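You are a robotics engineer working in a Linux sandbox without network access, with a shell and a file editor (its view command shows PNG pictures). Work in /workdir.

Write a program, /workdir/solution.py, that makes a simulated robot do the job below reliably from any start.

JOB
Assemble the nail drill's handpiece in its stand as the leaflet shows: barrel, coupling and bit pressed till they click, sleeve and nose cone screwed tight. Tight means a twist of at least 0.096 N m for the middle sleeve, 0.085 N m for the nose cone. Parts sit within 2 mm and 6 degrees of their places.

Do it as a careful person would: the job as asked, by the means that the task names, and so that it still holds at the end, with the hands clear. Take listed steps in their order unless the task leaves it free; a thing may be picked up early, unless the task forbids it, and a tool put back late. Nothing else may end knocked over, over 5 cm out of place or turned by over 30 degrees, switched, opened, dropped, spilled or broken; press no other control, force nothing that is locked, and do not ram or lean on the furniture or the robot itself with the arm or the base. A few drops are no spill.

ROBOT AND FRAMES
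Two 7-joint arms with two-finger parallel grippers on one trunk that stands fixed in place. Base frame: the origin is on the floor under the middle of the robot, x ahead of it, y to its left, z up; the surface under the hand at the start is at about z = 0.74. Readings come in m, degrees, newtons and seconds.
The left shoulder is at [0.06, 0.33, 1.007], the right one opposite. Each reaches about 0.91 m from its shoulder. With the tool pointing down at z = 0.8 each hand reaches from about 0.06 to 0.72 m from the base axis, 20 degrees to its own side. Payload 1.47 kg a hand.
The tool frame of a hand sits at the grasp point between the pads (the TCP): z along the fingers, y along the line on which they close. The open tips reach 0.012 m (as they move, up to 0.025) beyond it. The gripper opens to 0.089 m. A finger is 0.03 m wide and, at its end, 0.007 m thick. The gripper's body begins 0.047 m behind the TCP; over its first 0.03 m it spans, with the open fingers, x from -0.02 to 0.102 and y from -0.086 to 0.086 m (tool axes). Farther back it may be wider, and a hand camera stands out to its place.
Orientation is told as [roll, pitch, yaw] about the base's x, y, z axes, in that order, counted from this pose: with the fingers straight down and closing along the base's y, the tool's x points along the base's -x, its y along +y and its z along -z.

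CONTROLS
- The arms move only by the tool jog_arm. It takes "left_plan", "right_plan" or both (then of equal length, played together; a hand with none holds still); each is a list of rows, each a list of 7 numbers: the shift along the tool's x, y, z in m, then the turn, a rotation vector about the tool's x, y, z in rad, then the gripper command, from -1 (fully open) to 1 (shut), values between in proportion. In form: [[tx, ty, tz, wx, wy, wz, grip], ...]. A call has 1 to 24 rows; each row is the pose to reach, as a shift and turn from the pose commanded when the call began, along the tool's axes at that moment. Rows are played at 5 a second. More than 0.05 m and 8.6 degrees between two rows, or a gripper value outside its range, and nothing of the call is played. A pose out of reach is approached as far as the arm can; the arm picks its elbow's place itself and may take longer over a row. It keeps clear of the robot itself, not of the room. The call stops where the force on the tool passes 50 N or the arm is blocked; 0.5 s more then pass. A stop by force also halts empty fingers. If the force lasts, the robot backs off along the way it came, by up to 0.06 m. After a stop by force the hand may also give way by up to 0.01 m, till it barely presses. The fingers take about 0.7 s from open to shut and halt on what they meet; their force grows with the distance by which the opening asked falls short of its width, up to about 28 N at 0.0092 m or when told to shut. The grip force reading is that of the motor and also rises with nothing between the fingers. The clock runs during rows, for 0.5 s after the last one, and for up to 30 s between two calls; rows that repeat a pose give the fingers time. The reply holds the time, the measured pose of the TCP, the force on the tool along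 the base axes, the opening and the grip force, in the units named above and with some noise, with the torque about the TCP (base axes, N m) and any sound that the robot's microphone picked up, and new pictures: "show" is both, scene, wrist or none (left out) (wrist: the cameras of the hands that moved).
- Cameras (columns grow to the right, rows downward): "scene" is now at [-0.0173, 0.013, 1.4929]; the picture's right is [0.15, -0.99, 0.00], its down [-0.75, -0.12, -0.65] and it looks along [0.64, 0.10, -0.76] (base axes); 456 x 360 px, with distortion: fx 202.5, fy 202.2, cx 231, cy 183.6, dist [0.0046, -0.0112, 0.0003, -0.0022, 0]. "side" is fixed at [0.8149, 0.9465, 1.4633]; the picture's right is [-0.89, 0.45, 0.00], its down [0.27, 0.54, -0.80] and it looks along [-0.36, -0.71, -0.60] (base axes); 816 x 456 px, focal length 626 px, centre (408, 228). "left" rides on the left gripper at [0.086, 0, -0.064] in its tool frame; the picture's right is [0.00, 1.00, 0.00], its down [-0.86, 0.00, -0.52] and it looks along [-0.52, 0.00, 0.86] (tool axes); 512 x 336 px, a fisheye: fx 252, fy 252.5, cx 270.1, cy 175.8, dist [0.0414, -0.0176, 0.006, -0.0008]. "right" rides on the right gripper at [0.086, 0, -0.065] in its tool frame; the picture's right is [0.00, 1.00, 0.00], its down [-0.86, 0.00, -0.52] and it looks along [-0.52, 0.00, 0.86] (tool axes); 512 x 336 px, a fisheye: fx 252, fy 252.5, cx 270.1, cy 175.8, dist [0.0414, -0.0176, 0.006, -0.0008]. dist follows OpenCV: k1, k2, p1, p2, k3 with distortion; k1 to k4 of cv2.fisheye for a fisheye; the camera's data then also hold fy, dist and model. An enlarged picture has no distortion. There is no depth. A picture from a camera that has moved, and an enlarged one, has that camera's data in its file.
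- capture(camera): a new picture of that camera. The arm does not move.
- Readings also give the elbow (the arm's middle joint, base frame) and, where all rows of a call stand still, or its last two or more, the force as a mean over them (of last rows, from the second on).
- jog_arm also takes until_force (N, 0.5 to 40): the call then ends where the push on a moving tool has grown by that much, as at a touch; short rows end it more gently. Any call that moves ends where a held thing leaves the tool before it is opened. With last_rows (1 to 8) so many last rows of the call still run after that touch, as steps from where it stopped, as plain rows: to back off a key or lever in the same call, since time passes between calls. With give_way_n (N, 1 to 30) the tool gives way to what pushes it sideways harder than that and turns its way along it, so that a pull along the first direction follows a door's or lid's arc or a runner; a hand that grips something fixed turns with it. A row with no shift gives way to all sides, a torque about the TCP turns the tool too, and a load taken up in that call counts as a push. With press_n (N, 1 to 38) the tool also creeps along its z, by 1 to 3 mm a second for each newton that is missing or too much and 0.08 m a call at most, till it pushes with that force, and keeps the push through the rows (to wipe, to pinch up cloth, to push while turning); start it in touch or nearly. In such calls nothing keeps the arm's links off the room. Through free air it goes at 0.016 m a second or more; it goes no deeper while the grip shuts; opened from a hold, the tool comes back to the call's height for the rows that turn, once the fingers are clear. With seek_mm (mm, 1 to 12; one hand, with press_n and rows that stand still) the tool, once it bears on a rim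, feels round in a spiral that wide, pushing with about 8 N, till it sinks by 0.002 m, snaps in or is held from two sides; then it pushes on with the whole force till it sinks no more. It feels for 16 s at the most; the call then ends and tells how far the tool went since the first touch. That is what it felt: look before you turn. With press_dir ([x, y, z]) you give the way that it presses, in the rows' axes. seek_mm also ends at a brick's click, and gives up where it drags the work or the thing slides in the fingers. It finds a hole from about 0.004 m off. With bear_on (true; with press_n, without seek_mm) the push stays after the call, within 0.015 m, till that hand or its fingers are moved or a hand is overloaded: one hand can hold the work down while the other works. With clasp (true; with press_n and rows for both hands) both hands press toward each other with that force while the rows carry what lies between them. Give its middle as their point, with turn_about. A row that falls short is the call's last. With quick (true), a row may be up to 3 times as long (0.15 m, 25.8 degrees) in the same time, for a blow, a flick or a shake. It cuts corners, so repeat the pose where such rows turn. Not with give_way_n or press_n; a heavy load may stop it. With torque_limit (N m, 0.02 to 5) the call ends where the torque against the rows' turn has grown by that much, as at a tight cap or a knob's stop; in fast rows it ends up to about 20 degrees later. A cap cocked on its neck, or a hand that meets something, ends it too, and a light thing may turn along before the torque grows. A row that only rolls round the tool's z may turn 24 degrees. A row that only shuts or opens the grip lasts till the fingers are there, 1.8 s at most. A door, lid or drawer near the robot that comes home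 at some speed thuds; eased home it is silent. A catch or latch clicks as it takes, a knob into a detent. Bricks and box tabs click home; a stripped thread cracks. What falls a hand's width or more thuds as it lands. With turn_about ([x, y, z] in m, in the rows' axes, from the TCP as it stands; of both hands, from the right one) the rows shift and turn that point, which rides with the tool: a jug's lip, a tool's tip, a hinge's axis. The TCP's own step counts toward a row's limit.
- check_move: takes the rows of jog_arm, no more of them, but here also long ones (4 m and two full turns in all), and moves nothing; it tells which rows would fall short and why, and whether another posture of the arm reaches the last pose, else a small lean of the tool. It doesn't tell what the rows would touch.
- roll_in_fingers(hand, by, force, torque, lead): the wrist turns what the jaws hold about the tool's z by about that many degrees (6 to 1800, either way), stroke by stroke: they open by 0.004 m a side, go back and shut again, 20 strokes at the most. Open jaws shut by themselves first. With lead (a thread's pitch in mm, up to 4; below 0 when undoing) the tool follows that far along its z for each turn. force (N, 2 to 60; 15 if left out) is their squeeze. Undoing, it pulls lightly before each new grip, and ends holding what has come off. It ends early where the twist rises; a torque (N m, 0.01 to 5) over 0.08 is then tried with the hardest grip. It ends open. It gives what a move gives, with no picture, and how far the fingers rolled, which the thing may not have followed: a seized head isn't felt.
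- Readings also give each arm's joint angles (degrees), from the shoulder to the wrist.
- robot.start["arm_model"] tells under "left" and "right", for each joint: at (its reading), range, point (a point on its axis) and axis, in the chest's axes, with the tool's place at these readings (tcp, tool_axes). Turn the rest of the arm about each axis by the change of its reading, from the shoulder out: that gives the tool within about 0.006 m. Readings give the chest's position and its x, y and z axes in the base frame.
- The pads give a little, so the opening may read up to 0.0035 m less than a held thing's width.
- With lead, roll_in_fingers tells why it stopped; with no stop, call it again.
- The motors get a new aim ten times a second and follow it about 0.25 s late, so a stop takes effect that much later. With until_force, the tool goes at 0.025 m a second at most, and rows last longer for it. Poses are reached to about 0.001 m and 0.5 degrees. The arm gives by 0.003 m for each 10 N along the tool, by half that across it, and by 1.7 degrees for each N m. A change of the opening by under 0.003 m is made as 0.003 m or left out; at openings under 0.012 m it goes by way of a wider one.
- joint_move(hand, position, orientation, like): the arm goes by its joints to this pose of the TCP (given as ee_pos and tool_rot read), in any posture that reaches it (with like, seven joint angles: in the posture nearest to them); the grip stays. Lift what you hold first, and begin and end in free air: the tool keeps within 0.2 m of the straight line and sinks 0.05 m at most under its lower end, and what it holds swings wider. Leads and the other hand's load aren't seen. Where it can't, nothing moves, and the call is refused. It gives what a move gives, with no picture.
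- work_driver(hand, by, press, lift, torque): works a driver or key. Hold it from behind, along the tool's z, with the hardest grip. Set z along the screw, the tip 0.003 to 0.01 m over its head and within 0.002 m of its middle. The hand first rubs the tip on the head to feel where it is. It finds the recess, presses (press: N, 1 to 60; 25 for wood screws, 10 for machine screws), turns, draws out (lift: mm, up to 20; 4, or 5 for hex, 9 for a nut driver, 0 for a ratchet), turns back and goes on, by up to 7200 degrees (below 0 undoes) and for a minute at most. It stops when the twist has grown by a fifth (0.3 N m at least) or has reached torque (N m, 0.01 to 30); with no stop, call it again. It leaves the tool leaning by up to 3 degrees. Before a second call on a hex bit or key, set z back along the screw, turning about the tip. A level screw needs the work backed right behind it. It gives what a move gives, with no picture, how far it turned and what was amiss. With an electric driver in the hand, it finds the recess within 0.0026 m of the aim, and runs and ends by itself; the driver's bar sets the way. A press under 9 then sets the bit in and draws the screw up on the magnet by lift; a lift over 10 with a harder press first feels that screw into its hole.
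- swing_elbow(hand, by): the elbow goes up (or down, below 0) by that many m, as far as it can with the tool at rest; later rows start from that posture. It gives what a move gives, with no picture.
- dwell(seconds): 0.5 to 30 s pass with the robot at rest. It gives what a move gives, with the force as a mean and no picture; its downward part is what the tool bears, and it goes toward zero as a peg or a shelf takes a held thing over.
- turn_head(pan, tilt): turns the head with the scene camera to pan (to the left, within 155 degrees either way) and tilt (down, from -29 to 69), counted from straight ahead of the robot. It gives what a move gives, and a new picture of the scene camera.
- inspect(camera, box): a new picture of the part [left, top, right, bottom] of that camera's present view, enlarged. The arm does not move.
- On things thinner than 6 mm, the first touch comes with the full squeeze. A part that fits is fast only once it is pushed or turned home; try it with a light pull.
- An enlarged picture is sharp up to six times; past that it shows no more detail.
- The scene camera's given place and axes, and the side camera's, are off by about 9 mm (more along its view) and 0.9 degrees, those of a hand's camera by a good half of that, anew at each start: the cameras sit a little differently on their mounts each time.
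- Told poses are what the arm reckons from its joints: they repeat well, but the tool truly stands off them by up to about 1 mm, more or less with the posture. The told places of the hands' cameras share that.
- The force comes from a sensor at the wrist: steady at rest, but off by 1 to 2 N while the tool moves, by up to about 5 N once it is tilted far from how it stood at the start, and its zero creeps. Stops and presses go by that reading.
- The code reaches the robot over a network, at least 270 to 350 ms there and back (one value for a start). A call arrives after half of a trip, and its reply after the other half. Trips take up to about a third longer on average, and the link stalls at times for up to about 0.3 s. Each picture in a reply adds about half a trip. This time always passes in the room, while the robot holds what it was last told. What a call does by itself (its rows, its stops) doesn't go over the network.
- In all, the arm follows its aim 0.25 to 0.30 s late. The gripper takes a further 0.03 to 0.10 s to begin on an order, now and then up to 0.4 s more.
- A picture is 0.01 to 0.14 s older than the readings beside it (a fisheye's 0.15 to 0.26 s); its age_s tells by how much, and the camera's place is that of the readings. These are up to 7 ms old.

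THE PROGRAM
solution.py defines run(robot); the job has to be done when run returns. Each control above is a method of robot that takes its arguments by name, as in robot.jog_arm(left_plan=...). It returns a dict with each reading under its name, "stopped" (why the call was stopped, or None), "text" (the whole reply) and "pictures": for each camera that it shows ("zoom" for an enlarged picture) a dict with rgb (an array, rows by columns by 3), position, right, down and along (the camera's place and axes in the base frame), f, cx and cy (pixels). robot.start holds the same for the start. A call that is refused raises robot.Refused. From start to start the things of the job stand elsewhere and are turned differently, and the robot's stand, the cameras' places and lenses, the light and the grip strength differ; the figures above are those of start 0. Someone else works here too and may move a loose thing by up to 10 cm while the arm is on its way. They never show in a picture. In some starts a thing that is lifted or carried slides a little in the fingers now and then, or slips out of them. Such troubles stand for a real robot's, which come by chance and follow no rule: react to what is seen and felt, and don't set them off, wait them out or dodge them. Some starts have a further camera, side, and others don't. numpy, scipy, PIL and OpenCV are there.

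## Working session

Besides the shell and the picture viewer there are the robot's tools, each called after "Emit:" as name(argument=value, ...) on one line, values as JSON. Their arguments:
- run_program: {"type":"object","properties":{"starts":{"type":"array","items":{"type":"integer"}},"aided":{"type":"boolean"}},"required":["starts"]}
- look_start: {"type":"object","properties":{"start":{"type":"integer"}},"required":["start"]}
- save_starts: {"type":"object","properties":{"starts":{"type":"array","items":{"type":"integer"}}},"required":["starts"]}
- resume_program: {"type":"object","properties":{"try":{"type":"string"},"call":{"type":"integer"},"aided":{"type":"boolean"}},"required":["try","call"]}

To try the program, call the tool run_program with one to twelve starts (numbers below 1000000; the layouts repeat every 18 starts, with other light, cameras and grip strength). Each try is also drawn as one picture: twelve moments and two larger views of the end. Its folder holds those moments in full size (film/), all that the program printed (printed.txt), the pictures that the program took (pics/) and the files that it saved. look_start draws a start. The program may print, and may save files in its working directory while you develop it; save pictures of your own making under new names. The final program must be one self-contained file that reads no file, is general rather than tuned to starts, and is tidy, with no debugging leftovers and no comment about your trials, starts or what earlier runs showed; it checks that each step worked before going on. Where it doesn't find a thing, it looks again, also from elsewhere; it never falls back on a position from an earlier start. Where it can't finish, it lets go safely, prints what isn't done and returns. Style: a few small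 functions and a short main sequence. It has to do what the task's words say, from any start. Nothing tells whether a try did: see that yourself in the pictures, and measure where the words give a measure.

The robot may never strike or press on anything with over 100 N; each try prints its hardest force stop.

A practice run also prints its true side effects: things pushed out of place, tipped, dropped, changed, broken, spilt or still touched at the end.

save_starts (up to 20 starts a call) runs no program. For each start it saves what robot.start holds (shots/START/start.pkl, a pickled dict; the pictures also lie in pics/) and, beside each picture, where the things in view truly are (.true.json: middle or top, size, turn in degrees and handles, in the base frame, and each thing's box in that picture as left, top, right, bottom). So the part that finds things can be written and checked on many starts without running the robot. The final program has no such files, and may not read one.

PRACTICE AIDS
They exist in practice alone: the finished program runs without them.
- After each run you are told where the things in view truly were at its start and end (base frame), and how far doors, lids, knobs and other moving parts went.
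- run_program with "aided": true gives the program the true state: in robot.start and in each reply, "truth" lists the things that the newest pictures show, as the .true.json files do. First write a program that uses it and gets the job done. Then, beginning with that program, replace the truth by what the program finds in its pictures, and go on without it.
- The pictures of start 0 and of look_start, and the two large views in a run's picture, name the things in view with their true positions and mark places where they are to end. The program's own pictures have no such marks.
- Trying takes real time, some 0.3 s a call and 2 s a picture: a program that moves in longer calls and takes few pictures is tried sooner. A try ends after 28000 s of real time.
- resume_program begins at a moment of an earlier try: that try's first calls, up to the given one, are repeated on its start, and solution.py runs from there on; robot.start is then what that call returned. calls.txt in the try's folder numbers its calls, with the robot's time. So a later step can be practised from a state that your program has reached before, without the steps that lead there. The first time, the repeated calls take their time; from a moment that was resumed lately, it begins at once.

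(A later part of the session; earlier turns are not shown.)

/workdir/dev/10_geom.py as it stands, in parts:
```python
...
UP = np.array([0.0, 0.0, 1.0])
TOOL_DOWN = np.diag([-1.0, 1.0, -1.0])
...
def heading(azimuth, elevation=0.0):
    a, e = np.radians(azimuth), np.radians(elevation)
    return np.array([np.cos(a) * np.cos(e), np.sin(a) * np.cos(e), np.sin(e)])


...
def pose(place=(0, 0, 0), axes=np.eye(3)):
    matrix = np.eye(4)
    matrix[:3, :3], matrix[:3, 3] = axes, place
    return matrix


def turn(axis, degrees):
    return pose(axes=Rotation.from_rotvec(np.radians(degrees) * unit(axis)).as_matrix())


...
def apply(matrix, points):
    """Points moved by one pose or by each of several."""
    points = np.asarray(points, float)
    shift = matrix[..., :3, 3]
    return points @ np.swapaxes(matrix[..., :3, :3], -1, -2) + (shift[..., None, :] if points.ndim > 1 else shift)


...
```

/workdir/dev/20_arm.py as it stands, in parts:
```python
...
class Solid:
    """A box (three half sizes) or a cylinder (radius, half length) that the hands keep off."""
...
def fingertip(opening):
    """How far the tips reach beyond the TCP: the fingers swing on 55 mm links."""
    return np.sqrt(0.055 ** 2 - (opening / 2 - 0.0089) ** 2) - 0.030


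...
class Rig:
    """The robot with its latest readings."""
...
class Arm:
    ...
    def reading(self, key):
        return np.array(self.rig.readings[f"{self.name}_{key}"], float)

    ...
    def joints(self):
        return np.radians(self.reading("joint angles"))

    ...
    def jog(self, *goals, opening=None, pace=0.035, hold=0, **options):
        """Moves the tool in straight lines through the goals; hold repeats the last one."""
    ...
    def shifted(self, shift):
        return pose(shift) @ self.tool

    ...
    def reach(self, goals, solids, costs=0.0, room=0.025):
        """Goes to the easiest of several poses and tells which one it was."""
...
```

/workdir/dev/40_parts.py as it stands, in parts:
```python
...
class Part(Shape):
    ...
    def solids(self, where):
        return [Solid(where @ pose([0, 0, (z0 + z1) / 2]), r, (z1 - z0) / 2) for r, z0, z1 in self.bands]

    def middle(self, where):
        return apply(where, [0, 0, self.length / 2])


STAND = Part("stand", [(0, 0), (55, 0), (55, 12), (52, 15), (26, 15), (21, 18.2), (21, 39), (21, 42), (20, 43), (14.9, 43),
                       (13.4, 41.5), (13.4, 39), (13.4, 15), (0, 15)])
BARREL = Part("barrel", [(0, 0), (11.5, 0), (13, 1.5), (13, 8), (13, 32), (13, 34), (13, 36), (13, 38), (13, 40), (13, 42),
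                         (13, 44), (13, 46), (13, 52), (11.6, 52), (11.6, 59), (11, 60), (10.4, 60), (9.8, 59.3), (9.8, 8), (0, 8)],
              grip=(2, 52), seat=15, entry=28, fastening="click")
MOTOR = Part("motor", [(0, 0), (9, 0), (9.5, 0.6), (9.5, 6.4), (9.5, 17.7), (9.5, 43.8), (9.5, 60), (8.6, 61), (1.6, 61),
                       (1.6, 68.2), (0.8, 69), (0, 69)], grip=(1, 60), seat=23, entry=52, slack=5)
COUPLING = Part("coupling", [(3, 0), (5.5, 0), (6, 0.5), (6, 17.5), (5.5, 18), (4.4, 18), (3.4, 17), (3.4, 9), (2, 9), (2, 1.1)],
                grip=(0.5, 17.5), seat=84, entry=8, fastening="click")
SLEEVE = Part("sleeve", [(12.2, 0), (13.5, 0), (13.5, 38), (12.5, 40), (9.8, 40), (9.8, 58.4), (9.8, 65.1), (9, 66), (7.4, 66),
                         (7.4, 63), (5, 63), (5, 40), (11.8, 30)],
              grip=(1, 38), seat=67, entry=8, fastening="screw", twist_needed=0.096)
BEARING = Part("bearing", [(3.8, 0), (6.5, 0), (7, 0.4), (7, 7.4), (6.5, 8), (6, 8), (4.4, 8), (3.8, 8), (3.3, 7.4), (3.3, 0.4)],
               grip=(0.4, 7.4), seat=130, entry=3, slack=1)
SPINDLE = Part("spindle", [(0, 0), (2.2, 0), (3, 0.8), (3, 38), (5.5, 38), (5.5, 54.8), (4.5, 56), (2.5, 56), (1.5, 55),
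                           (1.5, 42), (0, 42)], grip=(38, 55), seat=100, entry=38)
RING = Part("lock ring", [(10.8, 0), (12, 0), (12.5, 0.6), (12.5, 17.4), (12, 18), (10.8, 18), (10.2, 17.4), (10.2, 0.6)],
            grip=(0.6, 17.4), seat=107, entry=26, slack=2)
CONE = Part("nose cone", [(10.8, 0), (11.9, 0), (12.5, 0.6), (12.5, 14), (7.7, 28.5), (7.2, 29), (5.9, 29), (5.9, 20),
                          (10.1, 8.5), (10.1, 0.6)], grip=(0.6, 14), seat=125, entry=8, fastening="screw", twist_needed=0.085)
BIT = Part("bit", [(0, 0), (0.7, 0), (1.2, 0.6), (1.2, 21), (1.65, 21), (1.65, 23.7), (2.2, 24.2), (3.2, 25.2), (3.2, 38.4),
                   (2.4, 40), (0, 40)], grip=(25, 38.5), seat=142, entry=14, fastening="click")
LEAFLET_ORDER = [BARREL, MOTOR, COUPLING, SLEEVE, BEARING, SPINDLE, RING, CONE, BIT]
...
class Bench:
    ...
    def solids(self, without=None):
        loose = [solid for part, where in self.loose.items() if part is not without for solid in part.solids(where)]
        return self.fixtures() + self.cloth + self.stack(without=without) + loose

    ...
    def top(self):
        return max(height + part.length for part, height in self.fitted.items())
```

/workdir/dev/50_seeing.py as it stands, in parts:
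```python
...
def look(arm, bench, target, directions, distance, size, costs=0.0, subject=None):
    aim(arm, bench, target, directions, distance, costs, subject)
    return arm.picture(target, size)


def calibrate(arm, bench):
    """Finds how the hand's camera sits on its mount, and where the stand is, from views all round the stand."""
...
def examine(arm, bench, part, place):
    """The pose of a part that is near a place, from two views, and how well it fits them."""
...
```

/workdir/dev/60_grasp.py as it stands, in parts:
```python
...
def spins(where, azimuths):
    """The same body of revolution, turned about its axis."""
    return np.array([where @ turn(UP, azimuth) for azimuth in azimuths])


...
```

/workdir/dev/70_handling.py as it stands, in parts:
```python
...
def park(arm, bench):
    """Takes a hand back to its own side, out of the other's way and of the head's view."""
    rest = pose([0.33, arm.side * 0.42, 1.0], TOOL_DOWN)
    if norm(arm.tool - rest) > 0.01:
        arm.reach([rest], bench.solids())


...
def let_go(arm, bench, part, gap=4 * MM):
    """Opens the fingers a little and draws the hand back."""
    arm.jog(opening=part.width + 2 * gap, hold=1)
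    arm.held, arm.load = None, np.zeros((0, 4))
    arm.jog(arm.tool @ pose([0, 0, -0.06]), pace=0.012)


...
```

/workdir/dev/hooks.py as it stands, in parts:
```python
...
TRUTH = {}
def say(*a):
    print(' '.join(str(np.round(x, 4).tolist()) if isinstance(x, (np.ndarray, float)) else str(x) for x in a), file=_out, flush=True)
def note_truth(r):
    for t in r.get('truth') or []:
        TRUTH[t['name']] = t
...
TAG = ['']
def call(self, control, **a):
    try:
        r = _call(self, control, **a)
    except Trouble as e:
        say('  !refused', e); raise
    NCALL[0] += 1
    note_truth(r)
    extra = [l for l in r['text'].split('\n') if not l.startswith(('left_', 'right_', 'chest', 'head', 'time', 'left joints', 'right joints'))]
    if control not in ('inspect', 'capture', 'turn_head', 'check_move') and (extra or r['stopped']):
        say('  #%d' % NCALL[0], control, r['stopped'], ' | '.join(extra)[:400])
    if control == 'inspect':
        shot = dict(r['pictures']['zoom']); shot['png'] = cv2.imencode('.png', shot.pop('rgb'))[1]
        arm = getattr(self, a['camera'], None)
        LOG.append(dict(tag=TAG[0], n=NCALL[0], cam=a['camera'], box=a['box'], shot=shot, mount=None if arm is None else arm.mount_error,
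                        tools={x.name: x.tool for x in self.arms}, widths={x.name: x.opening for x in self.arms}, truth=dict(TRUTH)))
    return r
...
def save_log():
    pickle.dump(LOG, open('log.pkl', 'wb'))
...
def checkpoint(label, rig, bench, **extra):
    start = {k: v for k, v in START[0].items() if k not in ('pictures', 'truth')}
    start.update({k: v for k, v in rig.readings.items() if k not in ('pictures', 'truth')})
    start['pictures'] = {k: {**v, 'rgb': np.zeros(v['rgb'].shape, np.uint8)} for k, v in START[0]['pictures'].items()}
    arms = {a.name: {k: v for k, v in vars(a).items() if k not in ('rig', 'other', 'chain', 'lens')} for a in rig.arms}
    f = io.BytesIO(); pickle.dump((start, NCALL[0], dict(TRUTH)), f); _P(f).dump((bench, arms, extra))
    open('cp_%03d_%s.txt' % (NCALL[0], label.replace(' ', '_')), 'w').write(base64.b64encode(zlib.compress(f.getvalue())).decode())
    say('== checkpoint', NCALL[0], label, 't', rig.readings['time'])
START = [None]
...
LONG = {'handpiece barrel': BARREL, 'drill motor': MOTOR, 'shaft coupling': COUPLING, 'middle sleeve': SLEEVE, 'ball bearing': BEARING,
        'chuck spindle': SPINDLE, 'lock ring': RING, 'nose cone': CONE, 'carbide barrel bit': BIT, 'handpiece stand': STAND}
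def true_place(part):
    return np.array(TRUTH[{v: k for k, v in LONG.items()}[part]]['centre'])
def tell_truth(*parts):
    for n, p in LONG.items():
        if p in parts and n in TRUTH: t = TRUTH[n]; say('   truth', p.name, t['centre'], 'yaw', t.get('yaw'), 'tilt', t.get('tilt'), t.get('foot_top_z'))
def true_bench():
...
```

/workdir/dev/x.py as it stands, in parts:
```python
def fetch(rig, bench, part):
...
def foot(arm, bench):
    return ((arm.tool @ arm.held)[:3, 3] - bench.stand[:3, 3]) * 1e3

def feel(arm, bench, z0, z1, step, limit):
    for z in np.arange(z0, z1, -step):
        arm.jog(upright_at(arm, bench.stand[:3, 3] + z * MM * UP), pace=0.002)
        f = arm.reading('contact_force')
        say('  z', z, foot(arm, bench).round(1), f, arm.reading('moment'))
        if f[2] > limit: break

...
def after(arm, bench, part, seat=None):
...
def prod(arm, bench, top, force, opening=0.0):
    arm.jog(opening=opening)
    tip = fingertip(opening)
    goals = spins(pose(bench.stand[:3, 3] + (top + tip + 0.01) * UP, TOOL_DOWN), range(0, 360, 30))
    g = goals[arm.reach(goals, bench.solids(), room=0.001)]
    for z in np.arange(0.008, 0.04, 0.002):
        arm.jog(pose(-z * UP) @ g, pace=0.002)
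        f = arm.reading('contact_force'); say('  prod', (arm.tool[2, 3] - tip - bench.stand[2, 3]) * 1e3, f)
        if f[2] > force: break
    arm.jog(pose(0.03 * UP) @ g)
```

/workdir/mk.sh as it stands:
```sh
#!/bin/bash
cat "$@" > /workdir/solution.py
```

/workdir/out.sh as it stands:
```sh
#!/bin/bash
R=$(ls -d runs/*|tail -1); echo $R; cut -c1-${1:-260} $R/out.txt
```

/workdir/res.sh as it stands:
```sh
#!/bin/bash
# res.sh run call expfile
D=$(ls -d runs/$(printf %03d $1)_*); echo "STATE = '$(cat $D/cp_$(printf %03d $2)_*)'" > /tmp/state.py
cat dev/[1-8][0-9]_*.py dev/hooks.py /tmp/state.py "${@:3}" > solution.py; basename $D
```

View /tmp/a.png

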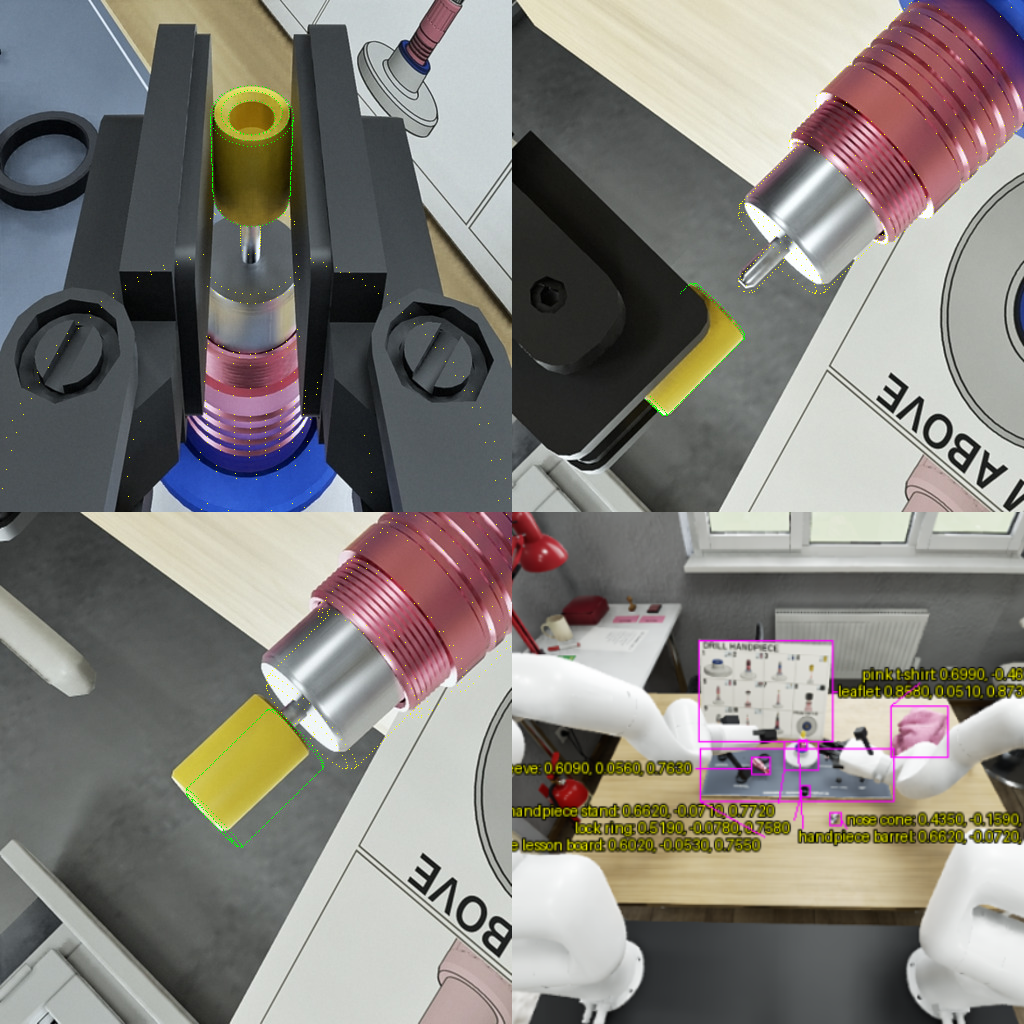

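```bash
cd /workdir; python3 - <<'E'
s=open('/workdir/dev/70_handling.py').read()
s=s.replace("    arm.jog(arm.tool @ pose([0, 0, -0.06]), pace=0.012)\n","    arm.jog(pose(0.05 * UP) @ arm.tool @ pose([0, 0, -0.015]), pace=0.012)\n")
open('/workdir/dev/70_handling.py','w').write(s)
s=open('/workdir/dev/40_parts.py').read()
s=s.replace("seat=23, entry=52, slack=5","seat=27, entry=48, slack=2").replace('seat=84, entry=8','seat=88, entry=8')
open('/workdir/dev/40_parts.py','w').write(s)
s=open('/workdir/dev/x.py').read()
s=s.replace("        if f[2] > force: break\n    arm.jog(pose(0.03","        if f[2] > force or 'snap' in rig_text(arm): break\n    arm.jog(pose(0.03")
s+='''
def rig_text(arm): return arm.rig.readings['text']
'''
open('/workdir/dev/x.py','w').write(s)
E
cat > dev/e6.py <<'E'
def go(rig, bench):
    arm = rig.right
    arm.jog(arm.shifted(0.05 * UP))
    part = COUPLING
    prod(arm, bench, 0.109, 40)
    say([k for k in rig.readings if 'left' not in k and 'right' not in k])
    after(arm, bench, part)
    checkpoint('done coupling', rig, bench)
    part = SLEEVE
    arm = fetch(rig, bench, part)
    feel(arm, bench, 100, 80, 5, 5)
    feel(arm, bench, 79, 60, 1.5, 6)
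    checkpoint('felt', rig, bench)
    after(arm, bench, part)
E
./res.sh 10 205 dev/x.py dev/e6.py
```

```text
010_start1
```

Emit:
resume_program(try="010_start1", call=205, aided=true)

```text
start 1: the program ran to its end; ended at 488 s after 78 calls; force stops 0; side effects: drill sleeve is still touched; picture: runs/011_start1/film.png
truly, at the start (base frame, m): handpiece stand middle [0.663, -0.071, 0.772], turned 0.0 degrees; drill motor middle [0.687, 0.243, 0.774], turned 158.0 degrees; ball bearing middle [0.652, -0.153, 0.76], turned -90.0 degrees; chuck spindle middle [0.652, -0.218, 0.777], turned -90.0 degrees; lock ring middle [0.52, -0.078, 0.758], turned -144.0 degrees; handpiece barrel middle [0.638, 0.285, 0.753], turned 66.0 degrees; shaft coupling middle [0.73, 0.013, 0.746], turned 35.0 degrees; middle sleeve middle [0.609, 0.057, 0.763], turned -47.0 degrees; nose cone middle [0.435, -0.159, 0.751], turned -82.0 degrees; carbide barrel bit middle [0.566, -0.253, 0.769], turned -90.0 degrees; handpiece lesson board middle [0.603, -0.053, 0.755], turned -90.0 degrees
truly, at the end (base frame, m): handpiece stand middle [0.662, -0.072, 0.772], turned 0.0 degrees; drill motor middle [0.662, -0.072, 0.814], turned 123.0 degrees; ball bearing middle [0.652, -0.154, 0.76], turned -90.0 degrees; chuck spindle middle [0.651, -0.219, 0.777], turned -90.0 degrees; lock ring middle [0.519, -0.078, 0.758], turned -144.0 degrees; handpiece barrel middle [0.662, -0.072, 0.797], turned 151.0 degrees; shaft coupling middle [0.661, -0.072, 0.848], turned 65.0 degrees; middle sleeve middle [0.661, -0.072, 0.856], turned 43.0 degrees; nose cone middle [0.435, -0.159, 0.751], turned -82.0 degrees; carbide barrel bit middle [0.565, -0.254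, 0.769], turned -92.0 degrees; handpiece lesson board middle [0.602, -0.053, 0.755], turned -90.0 degrees; leaflet middle [0.858, 0.051, 0.873], turned -95.0 degrees; pink t-shirt middle [0.699, -0.467, 0.784], its own corners (two of the hem, then the upper outer ends) [[0.605, -0.475, 0.743], [0.709, -0.449, 0.742], [0.618, -0.596, 0.752], [0.63, -0.408, 0.741]], the middle of its top edge [0.809, -0.499, 0.745], 12% lying open
```

```bash
cd /workdir; ./out.sh 200
```

```text
runs/011_start1
  prod 110.3967 [-0.8, 0.7, -0.2]
  prod 110.2967 [-1.1, 0.8, 0.0]
  prod 109.0967 [-0.7, 0.5, 2.8]
  prod 108.8967 [-0.9, 1.0, 6.7]
  prod 108.5967 [-1.1, 0.2, 12.9]
  #217 jog_arm None heard: snap
  prod 105.2967 [0.1, 1.0, 16.8]
['stopped', 'text', 'time', 'chest position', 'chest axes', 'head pan, tilt', 'arm_model', '3.25 times; it has an f, cx and cy of its own', '4.26 times; it has an f, cx and cy of its own', '3.97 times
  seen at [-0.0346, 0.0513, 87.409] 0.1922
   truth coupling [0.66, -0.072, 0.848] yaw 66.0 tilt 4 [0.839, 0.858]
   truth stand [0.662, -0.071, 0.772] yaw 0.0 tilt 0 [0.749, 0.795]
  seat 0.087
== checkpoint 219 done coupling t 373.7
  examine sleeve [([-0.73, -0.68, 0.01], 0.52), ([-0.73, -0.68, 0.01], 0.52), ([-0.73, -0.68, 0.0], 0.51), ([0.72, 0.69, 0.11], 0.18), ([0.7, 0.7, 0.13], 0.21), ([0.71, 0.7, 0.12], 0.2)]
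  pose [0.6092, 0.055, 0.7621] [-0.7313, -0.682, 0.005] 0.5181
   truth sleeve [0.609, 0.056, 0.763] yaw -47.0 tilt 90 [0.748, 0.777]
  plan left 0 inf
  plan right 0 inf
  plan left 2 3.0827
  plan right 2 3.4299
  plan left 0.036 [[-0.1618, -0.8508, -0.5], [0.0036, 0.019, 0.0362]] staged
  last look 0.5498 [-0.3189, 0.8092, -0.6667] 0.2875
  at grasp [-0.6355, -0.0954, 0.151] [0.1, -0.3, 0.5]
  closed 0.0269 27.8 [0.2, -0.3, 0.6]
  lifted 0.0269 [0.0, -0.3, 0.0]
  #240 jog_arm stopped in row 8 (left hand): the force on the tool changed by as much as was asked; the commanded pose now lies on the row's line, as far along as the tool got stopped in row 8 (left h
  put down [0.6207, -0.1793, -0.08] [0.6, -0.4, 0.9]
  examine sleeve [([-0.0, 0.0, 1.0], 0.58), ([0.03, 0.1, -0.99], 0.17), ([-0.61, -0.62, 0.5], 0.09), ([-0.81, -0.48, 0.33], 0.1), ([0.14, 0.03, -0.99], 0.19), ([-0.0, 0.0, 1.0], 0.58)]
  pose [0.4432, 0.0066, 0.7725] [-0.0012, 0.0017, 1.0] 0.58
   truth sleeve [0.443, 0.007, 0.773] yaw 39.0 tilt 0 [0.74, 0.806]
  plan left 0 inf
  plan right 0 2.6795
  plan right 0.036 [[0.0, 0.0, -1.0], [-0.0, -0.0, 0.0378]] direct
  last look 0.5997 [0.3201, 1.3142, -0.3519] 0.0282
  at grasp [-0.5149, -0.1484, 0.6113] [-1.0, 1.0, 0.1]
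  closed 0.0269 28.2 [-0.8, 0.9, 0.4]
  lifted 0.0269 [-1.1, 0.7, -0.6]
== checkpoint 265 hover sleeve t 467.1
  stack [-2.2804, -0.2048, 0.6613] 0.2983
    view [0.8815, 0.9336, -0.793] 0.4268
    view [-0.1526, -0.1569, -0.0035] 0.2637
  held [-1.1196, -0.9919, -0.1978] [-0.0042, 0.0005, 1.0] 0.464 off [1.4739, -0.5626]
  stack [0.2014, -0.4065, 0.3655] 0.2933
    view [0.5817, 0.6825, -0.5518] 0.3742
    view [-0.0631, -0.0687, 0.0714] 0.2811
  held [0.9297, 0.5153, 1.0012] [-0.0082, -0.0038, 1.0] 0.4753 off [1.1034, 1.6579]
== checkpoint 270 aligned sleeve t 469.6
  z 100 [0.0, -0.1, 99.1] [-0.7, 0.9, -0.3] [-0.12, -0.12, 0.01]
  z 95 [-0.7, -0.1, 94.9] [-0.9, 1.2, -0.4] [-0.18, -0.13, 0.02]
  z 90 [0.1, -0.1, 89.8] [-1.1, 1.3, -0.2] [-0.18, -0.17, 0.02]
  z 85 [0.1, 0.5, 85.7] [-1.0, 1.0, -0.2] [-0.14, -0.15, 0.02]
  z 79.0 [0.0, -0.7, 78.2] [-0.8, 1.1, -0.3] [-0.15, -0.12, 0.02]
  z 77.5 [-0.1, 1.0, 78.5] [-1.0, 1.1, -0.4] [-0.16, -0.15, 0.02]
  z 76.0 [0.3, -0.2, 75.5] [-1.0, 1.2, -0.3] [-0.15, -0.15, 0.02]
  z 74.5 [0.0, 0.1, 74.3] [0.4, 1.4, -0.5] [-0.13, -0.22, 0.02]
  z 73.0 [-0.2, 0.6, 73.3] [-0.3, 1.0, -0.5] [-0.15, -0.16, 0.02]
  z 71.5 [0.1, 0.0, 71.8] [0.2, 2.3, -1.2] [-0.1, -0.22, 0.02]
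  z 70.0 [0.3, 0.2, 71.7] [-1.1, 2.9, 1.9] [0.02, -0.23, 0.01]
  z 68.5 [0.1, 0.0, 71.7] [-2.1, 2.1, 6.7] [-0.11, -0.1, 0.02]
== checkpoint 282 felt t 487.7
  seen at [1.0541, -0.5057, 72.1186] 0.6373
   truth sleeve [0.661, -0.072, 0.856] yaw 43.0 tilt 1 [0.823, 0.889]
   truth stand [0.662, -0.072, 0.772] yaw 0.0 tilt 0 [0.749, 0.795]
  seat 0.071
```

```bash
cd /workdir; cat > dev/e6.py <<'E'
def go(rig, bench):
    arm = rig.right; part = SLEEVE
    bench.fitted.pop(SLEEVE, None)
    arm.jog(arm.shifted(0.001 * UP))
    say(foot(arm, bench), arm.reading('contact_force'), np.degrees(arm.joints))
    for k in range(5):
        r = rig.call('roll_in_fingers', hand=arm.name, by=360, force=20, torque=0.13, lead=1.0)
        say([ (k, v) for k, v in r.items() if 'left' not in k and 'right_' not in k and k not in ('truth', 'text') and 'chest' not in k])
        say('  roll', k, r['time'], foot(arm, bench).round(1), arm.opening, arm.reading('contact_force'), arm.reading('moment'), np.degrees(arm.joints[6]))
        after(arm, bench, part); tell_truth(BARREL)
    checkpoint('rolled', rig, bench)
E
sed -i "s/' | '.join(extra)\[:400\]/' | '.join(extra)[:500]/; s/say('  #%d' % NCALL\[0\], control, r\['stopped'\], /say('  #%d' % NCALL[0], control, /" dev/hooks.py
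./res.sh 11 282 dev/x.py dev/e6.py
```

```text
011_start1
```

Emit:
resume_program(try="011_start1", call=282, aided=true)

```text
start 1: the program ran to its end; ended at 613 s after 11 calls; force stops 0; side effects: none; picture: runs/012_start1/film.png
truly, at the start (base frame, m): handpiece stand middle [0.663, -0.071, 0.772], turned 0.0 degrees; drill motor middle [0.687, 0.243, 0.774], turned 158.0 degrees; ball bearing middle [0.652, -0.153, 0.76], turned -90.0 degrees; chuck spindle middle [0.652, -0.218, 0.777], turned -90.0 degrees; lock ring middle [0.52, -0.078, 0.758], turned -144.0 degrees; handpiece barrel middle [0.638, 0.285, 0.753], turned 66.0 degrees; shaft coupling middle [0.73, 0.013, 0.746], turned 35.0 degrees; middle sleeve middle [0.609, 0.057, 0.763], turned -47.0 degrees; nose cone middle [0.435, -0.159, 0.751], turned -82.0 degrees; carbide barrel bit middle [0.566, -0.253, 0.769], turned -90.0 degrees; handpiece lesson board middle [0.603, -0.053, 0.755], turned -90.0 degrees
truly, at the end (base frame, m): handpiece stand middle [0.662, -0.072, 0.772], turned 0.0 degrees; drill motor middle [0.662, -0.072, 0.814], turned 120.0 degrees; ball bearing middle [0.652, -0.154, 0.76], turned -90.0 degrees; chuck spindle middle [0.651, -0.219, 0.777], turned -90.0 degrees; lock ring middle [0.519, -0.078, 0.758], turned -144.0 degrees; handpiece barrel middle [0.662, -0.072, 0.797], turned 149.0 degrees; shaft coupling middle [0.662, -0.072, 0.848], turned 63.0 degrees; middle sleeve middle [0.662, -0.072, 0.852], turned 44.0 degrees; nose cone middle [0.435, -0.159, 0.751], turned -82.0 degrees; carbide barrel bit middle [0.565, -0.254, 0.769], turned -92.0 degrees; handpiece lesson board middle [0.602, -0.053, 0.755], turned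 -90.0 degrees; leaflet middle [0.858, 0.051, 0.873], turned -95.0 degrees; pink t-shirt middle [0.699, -0.467, 0.784], its own corners (two of the hem, then the upper outer ends) [[0.605, -0.475, 0.743], [0.709, -0.449, 0.742], [0.618, -0.596, 0.752], [0.63, -0.408, 0.741]], the middle of its top edge [0.809, -0.499, 0.745], 12% lying open
```

```bash
cd /workdir; ./out.sh 520
```

```text
runs/012_start1
[0.3325, 0.0676, 71.5799] [-1.1, 2.6, 5.3] [23.7, 43.1, -0.5, 72.4, 0.2, 65.1, -21.8]
  #284 roll_in_fingers fingers rolled: 360.0 | strokes: 3
[('stopped', None), ('time', 507.8), ('head pan, tilt', [1.9, 51.7]), ('fingers rolled', 360.0), ('strokes', 3), ('pictures', {})]
  roll 0 507.8 [1.5, 1.6, 71.1] 0.0413 [-1.1, 1.0, 0.0] [-0.14, -0.16, 0.01] 147.7
  seen at [1.4903, 0.1428, 71.0927] 0.6211
   truth sleeve [0.662, -0.071, 0.855] yaw 42.0 tilt 0 [0.822, 0.888]
   truth stand [0.662, -0.072, 0.772] yaw 0.0 tilt 0 [0.749, 0.795]
  seat 0.07
   truth barrel [0.662, -0.072, 0.797] yaw 151.0 tilt 0 [0.767, 0.827]
  #286 roll_in_fingers fingers rolled: 360.0 | strokes: 3
[('stopped', None), ('time', 536.0), ('head pan, tilt', [1.9, 51.7]), ('fingers rolled', 360.0), ('strokes', 3), ('pictures', {})]
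  roll 1 536.0 [0.6, 1.5, 70.3] 0.0406 [-1.2, 0.8, 0.1] [-0.1, -0.18, 0.01] 148.6
  seen at [2.1757, -0.4604, 67.5643] 0.5185
   truth sleeve [0.662, -0.071, 0.854] yaw 42.0 tilt 1 [0.821, 0.887]
   truth stand [0.662, -0.072, 0.772] yaw 0.0 tilt 0 [0.749, 0.795]
  seat 0.069
   truth barrel [0.662, -0.072, 0.797] yaw 151.0 tilt 1 [0.767, 0.827]
  #288 roll_in_fingers fingers rolled: 360.0 | strokes: 3
[('stopped', None), ('time', 563.8), ('head pan, tilt', [1.9, 51.7]), ('fingers rolled', 360.0), ('strokes', 3), ('pictures', {})]
  roll 2 563.8 [1.5, 1.2, 70.0] 0.0406 [-1.3, 0.8, -0.3] [-0.11, -0.2, 0.02] 149.3
  seen at [1.5374, 0.1024, 69.2188] 0.6091
   truth sleeve [0.663, -0.072, 0.853] yaw 42.0 tilt 1 [0.82, 0.886]
   truth stand [0.662, -0.072, 0.772] yaw 0.0 tilt 0 [0.749, 0.795]
  seat 0.068
   truth barrel [0.662, -0.072, 0.797] yaw 151.0 tilt 1 [0.767, 0.827]
  #290 roll_in_fingers fingers rolled: 312.0 | strokes: 4 | stopped: the twist at the wrist rose to the torque asked for
[('stopped', 'the twist at the wrist rose to the torque asked for'), ('time', 600.1), ('head pan, tilt', [1.9, 51.7]), ('fingers rolled', 312.0), ('strokes', 4), ('pictures', {})]
  roll 3 600.1 [1.1, 0.6, 69.1] 0.0406 [-1.1, 0.8, -0.1] [-0.11, -0.17, 0.01] 87.8
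  seen at [1.3162, -0.0809, 67.4405] 0.4745
   truth sleeve [0.662, -0.072, 0.852] yaw 47.0 tilt 0 [0.819, 0.885]
   truth stand [0.662, -0.072, 0.772] yaw 0.0 tilt 0 [0.749, 0.795]
  seat 0.067
   truth barrel [0.662, -0.072, 0.797] yaw 150.0 tilt 0 [0.767, 0.827]
  #292 roll_in_fingers fingers rolled: 1.0 | strokes: 2 | stopped: the twist at the wrist rose to the torque asked for
[('stopped', 'the twist at the wrist rose to the torque asked for'), ('time', 612.6), ('head pan, tilt', [1.9, 51.7]), ('fingers rolled', 1.0), ('strokes', 2), ('pictures', {})]
  roll 4 612.6 [1.1, 0.6, 69.1] 0.0406 [-1.1, 0.7, -0.5] [-0.09, -0.16, 0.01] 89.6
  seen at [1.37, -0.1928, 67.3984] 0.4546
   truth sleeve [0.662, -0.072, 0.852] yaw 44.0 tilt 0 [0.819, 0.885]
   truth stand [0.662, -0.072, 0.772] yaw 0.0 tilt 0 [0.749, 0.795]
  seat 0.067
   truth barrel [0.662, -0.072, 0.797] yaw 149.0 tilt 0 [0.767, 0.827]
== checkpoint 293 rolled t 612.6
```

```bash
cd /workdir; cat > dev/e6.py <<'E'
def twist_test(arm, part, steps, step=2):
    arm.jog(opening=0, hold=1)
    for k in range(steps):
        arm.jog(arm.tool @ turn(UP, step), hold=2)
        note_truth(arm.rig.call('capture', camera=arm.other.name)) if k % 3 == 2 else 0
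        say('   twist', k, arm.reading('moment'), arm.reading('contact_force'), [TRUTH[n]['yaw'] for n, p in LONG.items() if p in (BARREL, SLEEVE, CONE)])

def go(rig, bench):
    arm = rig.right
    SLEEVE.seat = bench.fitted[SLEEVE] = 0.067; COUPLING.seat = bench.fitted[COUPLING] = 0.0875
    let_go(arm, bench, SLEEVE)
    for part, spans in ((BEARING, [(135, 124, 1.2, 5)]), (SPINDLE, [(140, 130, 2, 5), (126, 112, 5, 5), (110, 92, 1.5, 6)]),
                        (RING, [(158, 138, 6, 5), (135, 128, 2, 5), (124, 112, 5, 5), (111, 100, 1.5, 6)]), (CONE, [(158, 140, 6, 5), (138, 122, 1.5, 5)]),
                        (BIT, [(158, 130, 1.5, 14)])):
        arm = fetch(rig, bench, part)
        for span in spans:
            feel(arm, bench, *span)
            if arm.reading('contact_force')[2] > span[3]: break
        if part is CONE:
            arm.jog(arm.shifted(0.001 * UP))
            r = rig.call('roll_in_fingers', hand=arm.name, by=1800, force=20, torque=0.12, lead=1.1)
            if not r['stopped']: r = rig.call('roll_in_fingers', hand=arm.name, by=1800, force=20, torque=0.12, lead=1.1)
            say(foot(arm, bench))
        let_go(arm, bench, part); after(arm, bench, part)
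        if part is BIT:
            prod(arm, bench, bench.top(), 38); after(arm, bench, part)
        checkpoint('done ' + part.name, rig, bench)
    tell_truth(*LEAFLET_ORDER)
    arm.jog(opening=0.04)
    goals = spins(pose(bench.stand[:3, 3] + (0.126 + fingertip(0.025) + 0.06) * UP, TOOL_DOWN), range(0, 360, 30))
    g = goals[arm.reach(goals, bench.solids(), room=0.001)]
    arm.jog(pose(-0.06 * UP) @ g, pace=0.01)
    twist_test(arm, CONE, 18)
E
./res.sh 12 293 dev/x.py dev/e6.py
```

```text
012_start1
```

Emit:
resume_program(try="012_start1", call=293, aided=true)

```text
start 1: the program ran to its end; ended at 1078 s after 252 calls; force stops 0; side effects: none; picture: runs/013_start1/film.png
truly, at the start (base frame, m): handpiece stand middle [0.663, -0.071, 0.772], turned 0.0 degrees; drill motor middle [0.687, 0.243, 0.774], turned 158.0 degrees; ball bearing middle [0.652, -0.153, 0.76], turned -90.0 degrees; chuck spindle middle [0.652, -0.218, 0.777], turned -90.0 degrees; lock ring middle [0.52, -0.078, 0.758], turned -144.0 degrees; handpiece barrel middle [0.638, 0.285, 0.753], turned 66.0 degrees; shaft coupling middle [0.73, 0.013, 0.746], turned 35.0 degrees; middle sleeve middle [0.609, 0.057, 0.763], turned -47.0 degrees; nose cone middle [0.435, -0.159, 0.751], turned -82.0 degrees; carbide barrel bit middle [0.566, -0.253, 0.769], turned -90.0 degrees; handpiece lesson board middle [0.603, -0.053, 0.755], turned -90.0 degrees
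truly, at the end (base frame, m): handpiece stand middle [0.662, -0.072, 0.772], turned 0.0 degrees; ball bearing middle [0.663, -0.072, 0.886], turned -100.0 degrees; chuck spindle middle [0.662, -0.072, 0.88], turned -56.0 degrees; lock ring middle [0.662, -0.072, 0.868], turned 69.0 degrees; handpiece barrel middle [0.662, -0.072, 0.797], turned 149.0 degrees; middle sleeve middle [0.662, -0.072, 0.852], turned 44.0 degrees; nose cone middle [0.444, 0.009, 0.751], turned 2.0 degrees; carbide barrel bit middle [0.565, -0.254, 0.769], turned -92.0 degrees; handpiece lesson board middle [0.602, -0.053, 0.755], turned -90.0 degrees; leaflet middle [0.858, 0.051, 0.873], turned -95.0 degrees
```

```bash
cd /workdir; ./out.sh 150 | grep -v "plan \(left\|right\) [0-9] \|truth stand\|    view\|lifted\|at grasp\|checkpoint.*\(hover\|aligned\)" | sed 's/\] \[[-0-9., ]*\]$/]/'
```

```text
runs/013_start1
  examine bearing [([0.0, 0.02, 1.0], 0.44), ([-0.01, -0.0, -1.0], 0.41), ([0.48, -0.83, -0.3], 0.28), ([-0.49, 0.83, 0.27], 0.27), ([-0.0, -0.0, -1.0
  pose [0.6522, -0.1526, 0.7586] [0.0025, 0.0163, 0.9999] 0.4365
   truth bearing [0.652, -0.154, 0.76] yaw -90.0 tilt 0 [0.755, 0.764]
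  plan right 0.023 [[-0.0, -0.0, -1.0], [-0.0, 0.0, 0.0283]] direct
  last look 0.5558 [-0.4994, -0.4853, 0.1587] 0.3275
  closed 0.0141 28.3 [-1.3, 0.9, -0.2]
  stack [1.1098, 0.6177, -0.8278] 0.3657
  held [0.2768, 0.5698, 1.0792] [0.0195, -0.0319, 0.9993] 0.5102 off [-0.9246, -0.4724]
  stack [0.1854, -0.076, 0.2876] 0.4152
  held [-0.0425, 0.3195, -0.0265] [-0.0007, -0.0057, 1.0] 0.5442 off [-0.2793, -0.0524]
  z 135.0 [-0.3, 0.0, 135.6] [-1.2, 0.7, -0.5]
  z 133.8 [0.5, 0.2, 133.9] [-1.1, 1.2, -0.3]
  z 132.6 [-0.1, 0.5, 133.2] [-0.8, 1.3, 1.1]
  z 131.4 [-0.3, 0.5, 131.8] [-0.9, 1.9, 2.1]
  z 130.2 [0.5, 0.2, 131.9] [-2.3, 2.1, 4.5]
  z 129.0 [0.4, 0.1, 131.7] [-1.4, 2.0, 6.7]
  seen at [-0.0989, -0.51, 130.2361] 0.4357
   truth bearing [0.662, -0.072, 0.886] yaw -94.0 tilt 0 [0.882, 0.89]
  seat 0.13
== checkpoint 336 done bearing t 681.4
  examine spindle [([0.01, -0.01, 1.0], 0.46), ([0.95, -0.24, -0.19], 0.16), ([0.94, -0.33, -0.07], 0.13), ([0.57, -0.82, -0.1], 0.11), ([0.21, -0.19,
  pose [0.6505, -0.2171, 0.7772] [0.0147, -0.0128, 0.9998] 0.4576
   truth spindle [0.651, -0.219, 0.777] yaw -90.0 tilt 0 [0.749, 0.805]
  plan right 0.02 [[0.2313, -0.1161, -0.9659], [-0.0048, 0.0024, 0.0672]] direct
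  last look 0.5647 [1.194, -0.7351, -0.2418] 1.077
  closed 0.0109 28.1 [-1.3, 0.6, -0.5]
  stack [-0.2384, -0.2112, 0.6074] 0.386
  held [-0.3529, -0.216, -0.3841] [0.0047, -0.0153, 0.9999] 0.509 off [-0.6069, -0.541]
  stack [0.0975, -0.2678, 0.5603] 0.3842
  held [-0.4269, -0.4088, -0.3996] [-0.0016, 0.003, 1.0] 0.4773 off [-0.0977, 0.3835]
  z 140 [-0.1, 0.4, 140.8] [-1.0, 0.8, -0.8]
  z 138 [0.1, -0.1, 137.2] [-1.1, 0.9, -0.8]
  z 136 [-0.2, -0.4, 135.9] [-1.2, 0.7, -0.6]
  z 134 [0.1, 0.3, 133.8] [-1.3, 0.8, -1.1]
  z 132 [-0.0, 0.1, 132.2] [-1.2, 0.8, -0.8]
  z 126 [-0.3, -0.2, 126.2] [-1.1, 0.7, -0.6]
  z 121 [-0.3, -0.1, 121.2] [-0.9, 0.4, -0.9]
  z 116 [0.6, 0.7, 115.7] [-0.9, 0.5, -0.7]
  z 110.0 [0.4, -0.8, 110.4] [-1.0, 0.5, -0.5]
  z 108.5 [-0.5, -0.2, 108.0] [-1.0, 0.8, -0.3]
  z 107.0 [-0.1, 0.8, 106.6] [-1.0, -0.4, -1.0]
  z 105.5 [0.3, 0.2, 105.7] [-1.0, 0.6, -0.6]
  z 104.0 [0.3, -0.5, 104.5] [-1.1, 1.0, -0.9]
  z 102.5 [-0.6, -0.2, 102.0] [-1.0, 0.8, -0.7]
  z 101.0 [-0.1, 0.6, 100.7] [-1.2, 0.3, -0.8]
  z 99.5 [0.8, 0.3, 100.2] [-2.1, 1.4, -0.1]
  z 98.0 [0.0, -0.5, 99.2] [-0.4, 1.3, 2.1]
  z 96.5 [0.3, -0.4, 99.2] [-2.4, 0.2, 5.5]
  z 95.0 [1.0, -0.1, 99.1] [-2.6, 0.1, 9.4]
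  seen at [-0.3003, 0.2125, 100.3847] 0.4855
   truth spindle [0.662, -0.072, 0.88] yaw -56.0 tilt 1 [0.851, 0.908]
  seat 0.1
== checkpoint 385 done spindle t 755.9
  examine lock ring [([0.01, -0.0, -1.0], 0.57), ([-0.01, 0.0, 1.0], 0.57), ([0.99, 0.0, 0.14], 0.2), ([-0.99, 0.0, -0.13], 0.22), ([-0.01, 0.0, 1.0],
  pose [0.5188, -0.0775, 0.7575] [-0.0057, 0.0034, 1.0] 0.568
   truth lock ring [0.519, -0.078, 0.758] yaw -144.0 tilt 0 [0.749, 0.767]
  plan right 0.034 [[-0.2555, 0.0414, -0.9659], [0.003, -0.0005, 0.0323]] direct
  last look 0.595 [-0.3867, -0.1845, -1.0634] 0.2737
  closed 0.025 28.1 [-0.9, 1.1, 0.3]
  stack [0.6529, 0.1938, 0.2947] 0.3034
  held [0.0807, -0.4196, 0.3381] [0.0003, 0.0028, 1.0] 0.3967 off [-0.9816, -1.0563]
  stack [0.0193, -0.2117, 0.2917] 0.3101
  held [0.3923, -0.6088, -1.24] [-0.0029, -0.0003, 1.0] 0.4031 off [0.6875, 0.1495]
  z 158 [-0.2, 0.0, 157.2] [-1.2, 0.6, -0.3]
  z 152 [0.4, -0.0, 152.3] [-0.8, 0.7, -0.6]
  z 146 [-0.3, -0.1, 146.0] [-1.0, 0.6, -0.3]
  z 140 [-0.2, 0.1, 139.9] [-0.8, 0.4, -0.5]
  z 135 [0.2, -0.1, 135.2] [-1.0, 0.3, -0.5]
  z 133 [0.2, 0.0, 132.5] [-0.9, 0.3, -0.8]
  z 131 [-0.6, 0.1, 130.7] [-1.0, 0.6, -0.2]
  z 129 [0.9, -0.0, 129.6] [-1.1, 0.3, -0.4]
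  z 124 [-0.3, 0.2, 123.3] [-1.1, 0.7, -0.2]
  z 119 [-0.5, 0.0, 119.3] [-0.9, 0.6, -0.5]
  z 114 [0.4, 0.1, 114.4] [-1.0, 0.6, -0.4]
  z 111.0 [0.3, -0.1, 110.6] [-0.9, 1.5, -0.6]
  z 109.5 [0.4, -0.1, 109.7] [-1.0, 1.1, -0.2]
  z 108.0 [-0.7, -0.1, 107.7] [-0.5, 0.9, -0.5]
  z 106.5 [0.1, -0.1, 106.5] [-1.0, 0.4, -0.4]
  z 105.0 [0.6, 0.1, 105.5] [-1.3, 0.9, 0.2]
  z 103.5 [-0.0, -0.3, 105.4] [-1.1, 0.7, 2.6]
  z 102.0 [0.3, -0.1, 105.4] [-2.9, -0.1, 6.3]
  seen at [-0.1162, -0.7462, 107.0272] 0.5404
   truth lock ring [0.662, -0.072, 0.868] yaw 69.0 tilt 0 [0.859, 0.877]
  seat 0.107
== checkpoint 431 done lock ring t 829.0
  examine nose cone [([0.75, -0.6, -0.28], 0.49), ([0.75, -0.6, -0.28], 0.49), ([0.75, -0.6, -0.28], 0.49), ([-0.78, -0.63, -0.05], 0.17), ([-0.65, 0.
  pose [0.4348, -0.1584, 0.7512] [0.7487, -0.5991, -0.2839] 0.4923
   truth nose cone [0.435, -0.159, 0.751] yaw -82.0 tilt 107 [0.733, 0.77]
  plan right 0.034 [[0.1483, -0.9545, -0.2588], [-0.0033, 0.0214, 0.0065]] staged
  last look 0.4497 [0.1816, -0.3323, -0.6567] 0.8535
  closed 0.025 27.6 [-0.7, 0.2, -0.5]
  #450 jog_arm stopped in row 8 (right hand): the force on the tool changed by as much as was asked; the commanded pose now lies on the row's line, as
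  put down [-0.0597, 0.3403, -0.3515]
  examine nose cone [([0.69, 0.67, -0.28], 0.42), ([0.67, 0.68, -0.28], 0.44), ([-0.21, -0.07, 0.98], 0.2), ([0.4, -0.91, -0.11], 0.14), ([-0.65, -0.7
  pose [0.4465, 0.0074, 0.7513] [0.6745, 0.6815, -0.2837] 0.442
   truth nose cone [0.447, 0.008, 0.751] yaw 2.0 tilt 107 [0.733, 0.77]
  plan right 0.034 [[-0.0021, 0.9659, -0.2588], [0.0, -0.0216, 0.0065]] staged
  last look 0.4724 [0.4306, 1.6479, -0.6009] 0.8681
  closed 0.025 28.1 [-0.9, 1.2, -0.6]
  #473 jog_arm stopped in row 9 (right hand): the force on the tool changed by as much as was asked; the commanded pose now lies on the row's line, as
  put down [-0.0037, 0.2963, -0.0968]
  examine nose cone [([0.68, 0.68, -0.29], 0.42), ([0.68, 0.67, -0.29], 0.41), ([0.07, -0.26, 0.96], 0.18), ([0.26, 0.26, -0.93], 0.16), ([-0.65, -0.7
  pose [0.4438, 0.0095, 0.7512] [0.6774, 0.6752, -0.292] 0.4162
   truth nose cone [0.443, 0.01, 0.751] yaw 1.0 tilt 107 [0.733, 0.77]
  plan right 0.034 [[-0.0791, 0.9969, 0.0], [0.0013, -0.0158, 0.0007]] staged
  last look 0.5047 [-0.4753, 1.3954, -0.7339] 1.3607
  closed 0.025 27.7 [-0.8, 0.8, -0.5]
  #496 jog_arm stopped in row 8 (right hand): the force on the tool changed by as much as was asked; the commanded pose now lies on the row's line, as
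  put down [0.0853, -0.0147, -0.5857]
  examine nose cone [([0.68, 0.68, -0.29], 0.5), ([0.68, 0.68, -0.29], 0.5), ([0.73, 0.4, 0.56], 0.19), ([0.54, -0.82, 0.17], 0.18), ([-0.61, -0.72, 0
  pose [0.4453, 0.0087, 0.7512] [0.6791, 0.6755, -0.2872] 0.5007
   truth nose cone [0.445, 0.009, 0.751] yaw 2.0 tilt 107 [0.733, 0.77]
  plan right 0.034 [[0.0973, 0.961, -0.2588], [-0.0022, -0.0215, 0.0065]] staged
  last look 0.4636 [0.089, 0.8929, -0.5612] 0.9967
  closed 0.025 27.3 [-1.2, 1.7, -0.4]
  #519 jog_arm stopped in row 7 (right hand): the force on the tool changed by as much as was asked; the commanded pose now lies on the row's line, as
  put down [0.0711, 0.2711, -0.0273]
  examine nose cone [([0.67, 0.68, -0.29], 0.53), ([0.67, 0.68, -0.29], 0.54), ([0.8, 0.38, 0.46], 0.16), ([-0.83, 0.53, -0.13], 0.19), ([-0.63, -0.68
  pose [0.4435, 0.0108, 0.7512] [0.6704, 0.6839, -0.2877] 0.535
   truth nose cone [0.444, 0.011, 0.751] yaw 3.0 tilt 107 [0.733, 0.77]
  plan right 0.034 [[-0.0726, 0.9632, -0.2588], [0.0014, -0.0182, 0.0037]] staged
  last look 0.4826 [0.1313, 1.4487, -0.4055] 1.0526
  closed 0.025 28.1 [-0.4, 1.3, 0.3]
  #543 jog_arm stopped in row 7 (right hand): the force on the tool changed by as much as was asked; the commanded pose now lies on the row's line, as
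  put down [0.2368, 0.1368, -0.082]
Traceback (most recent call last):
ValueError: not enough values to unpack (expected 2, got 0)

During handling of the above exception, another exception occurred:

Traceback (most recent call last):
  File "solution.py", line 999, in run
    go(rig, bench)
    ~~^^^^^^^^^^^^
  File "solution.py", line 1040, in go
    arm = fetch(rig, bench, part)
  File "solution.py", line 977, in fetch
    hover(arm, bench, part)
    ~~~~~^^^^^^^^^^^^^^^^^^
  File "solution.py", line 819, in hover
    goals = docks_at(bench.stand[:3, 3] + (bench.top() + 8 * MM) * UP) @ inverse(arm.held)
                                                                         ~~~~~~~^^^^^^^^^^
  File "solution.py", line 60, in inverse
    return np.linalg.inv(matrix)
           ~~~~~~~~~~~~~^^^^^^^^
numpy.linalg.LinAlgError: 0-dimensional array given. Array must be at least two-dimensional
```

```bash
cd /workdir
cat > dev/e7.py <<'E'

def run(robot):
    START[0] = robot.start
    rig = Rig(robot); note_truth(robot.start)
    try:
        s = true_place(STAND)
        rough = [Solid(pose([0.7, 0, 0.64]), 0.5, 1, 0.24), Solid(pose([0.95, 0, 0.87]), 0.17, 0.5, 0.15)]
        for arm in rig.arms: arm.reach([pose([0.33, arm.side * 0.42, 1.0], TOOL_DOWN)], rough)
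        rig.call('turn_head', pan=0, tilt=48)
        TAG[0] = 'scene'
        rig.call('inspect', camera='scene', box=[100, 85, 360, 290])
        rig.call('inspect', camera='scene', box=[150, 120, 310, 246])
        bench = true_bench()
        for arm in rig.arms:
            TAG[0] = 'calib'
            calibrate(arm, bench)
            bench.table = bench.stand[2, 3] - 0.012; bench.board[2, 3] = bench.stand[2, 3] - 0.003
            TAG[0] = 'survey'
            for x, y in ((-0.1, 0.11), (0.1, 0.11), (0.1, 0.33), (-0.1, 0.33)):
                look(arm, bench, apply(bench.board, [x, arm.side * y, 0]), [heading(a, 76) for a in (180, 150, 210)], 0.32, 0.28)
            for part in LEAFLET_ORDER:
                try: place = true_place(part)
                except KeyError: continue
                if (place[1] > bench.board[1, 3]) == (arm.side > 0):
                    TAG[0] = 'examine ' + part.name
                    try:
                        score = examine(arm, bench, part, place)
                        say('  pose', (part.middle(bench.loose[part]) - place) * 1e3, bench.loose[part][:3, 2], score); tell_truth(part)
                    except Trouble as e: say('trouble', e)
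            park(arm, bench)
        checkpoint('end', rig, bench)
    except Exception:
        say(traceback.format_exc())
    save_log()
E
./mk.sh dev/[1-7]0_*.py dev/hooks.py dev/e7.py
```

```text
(no output)
```

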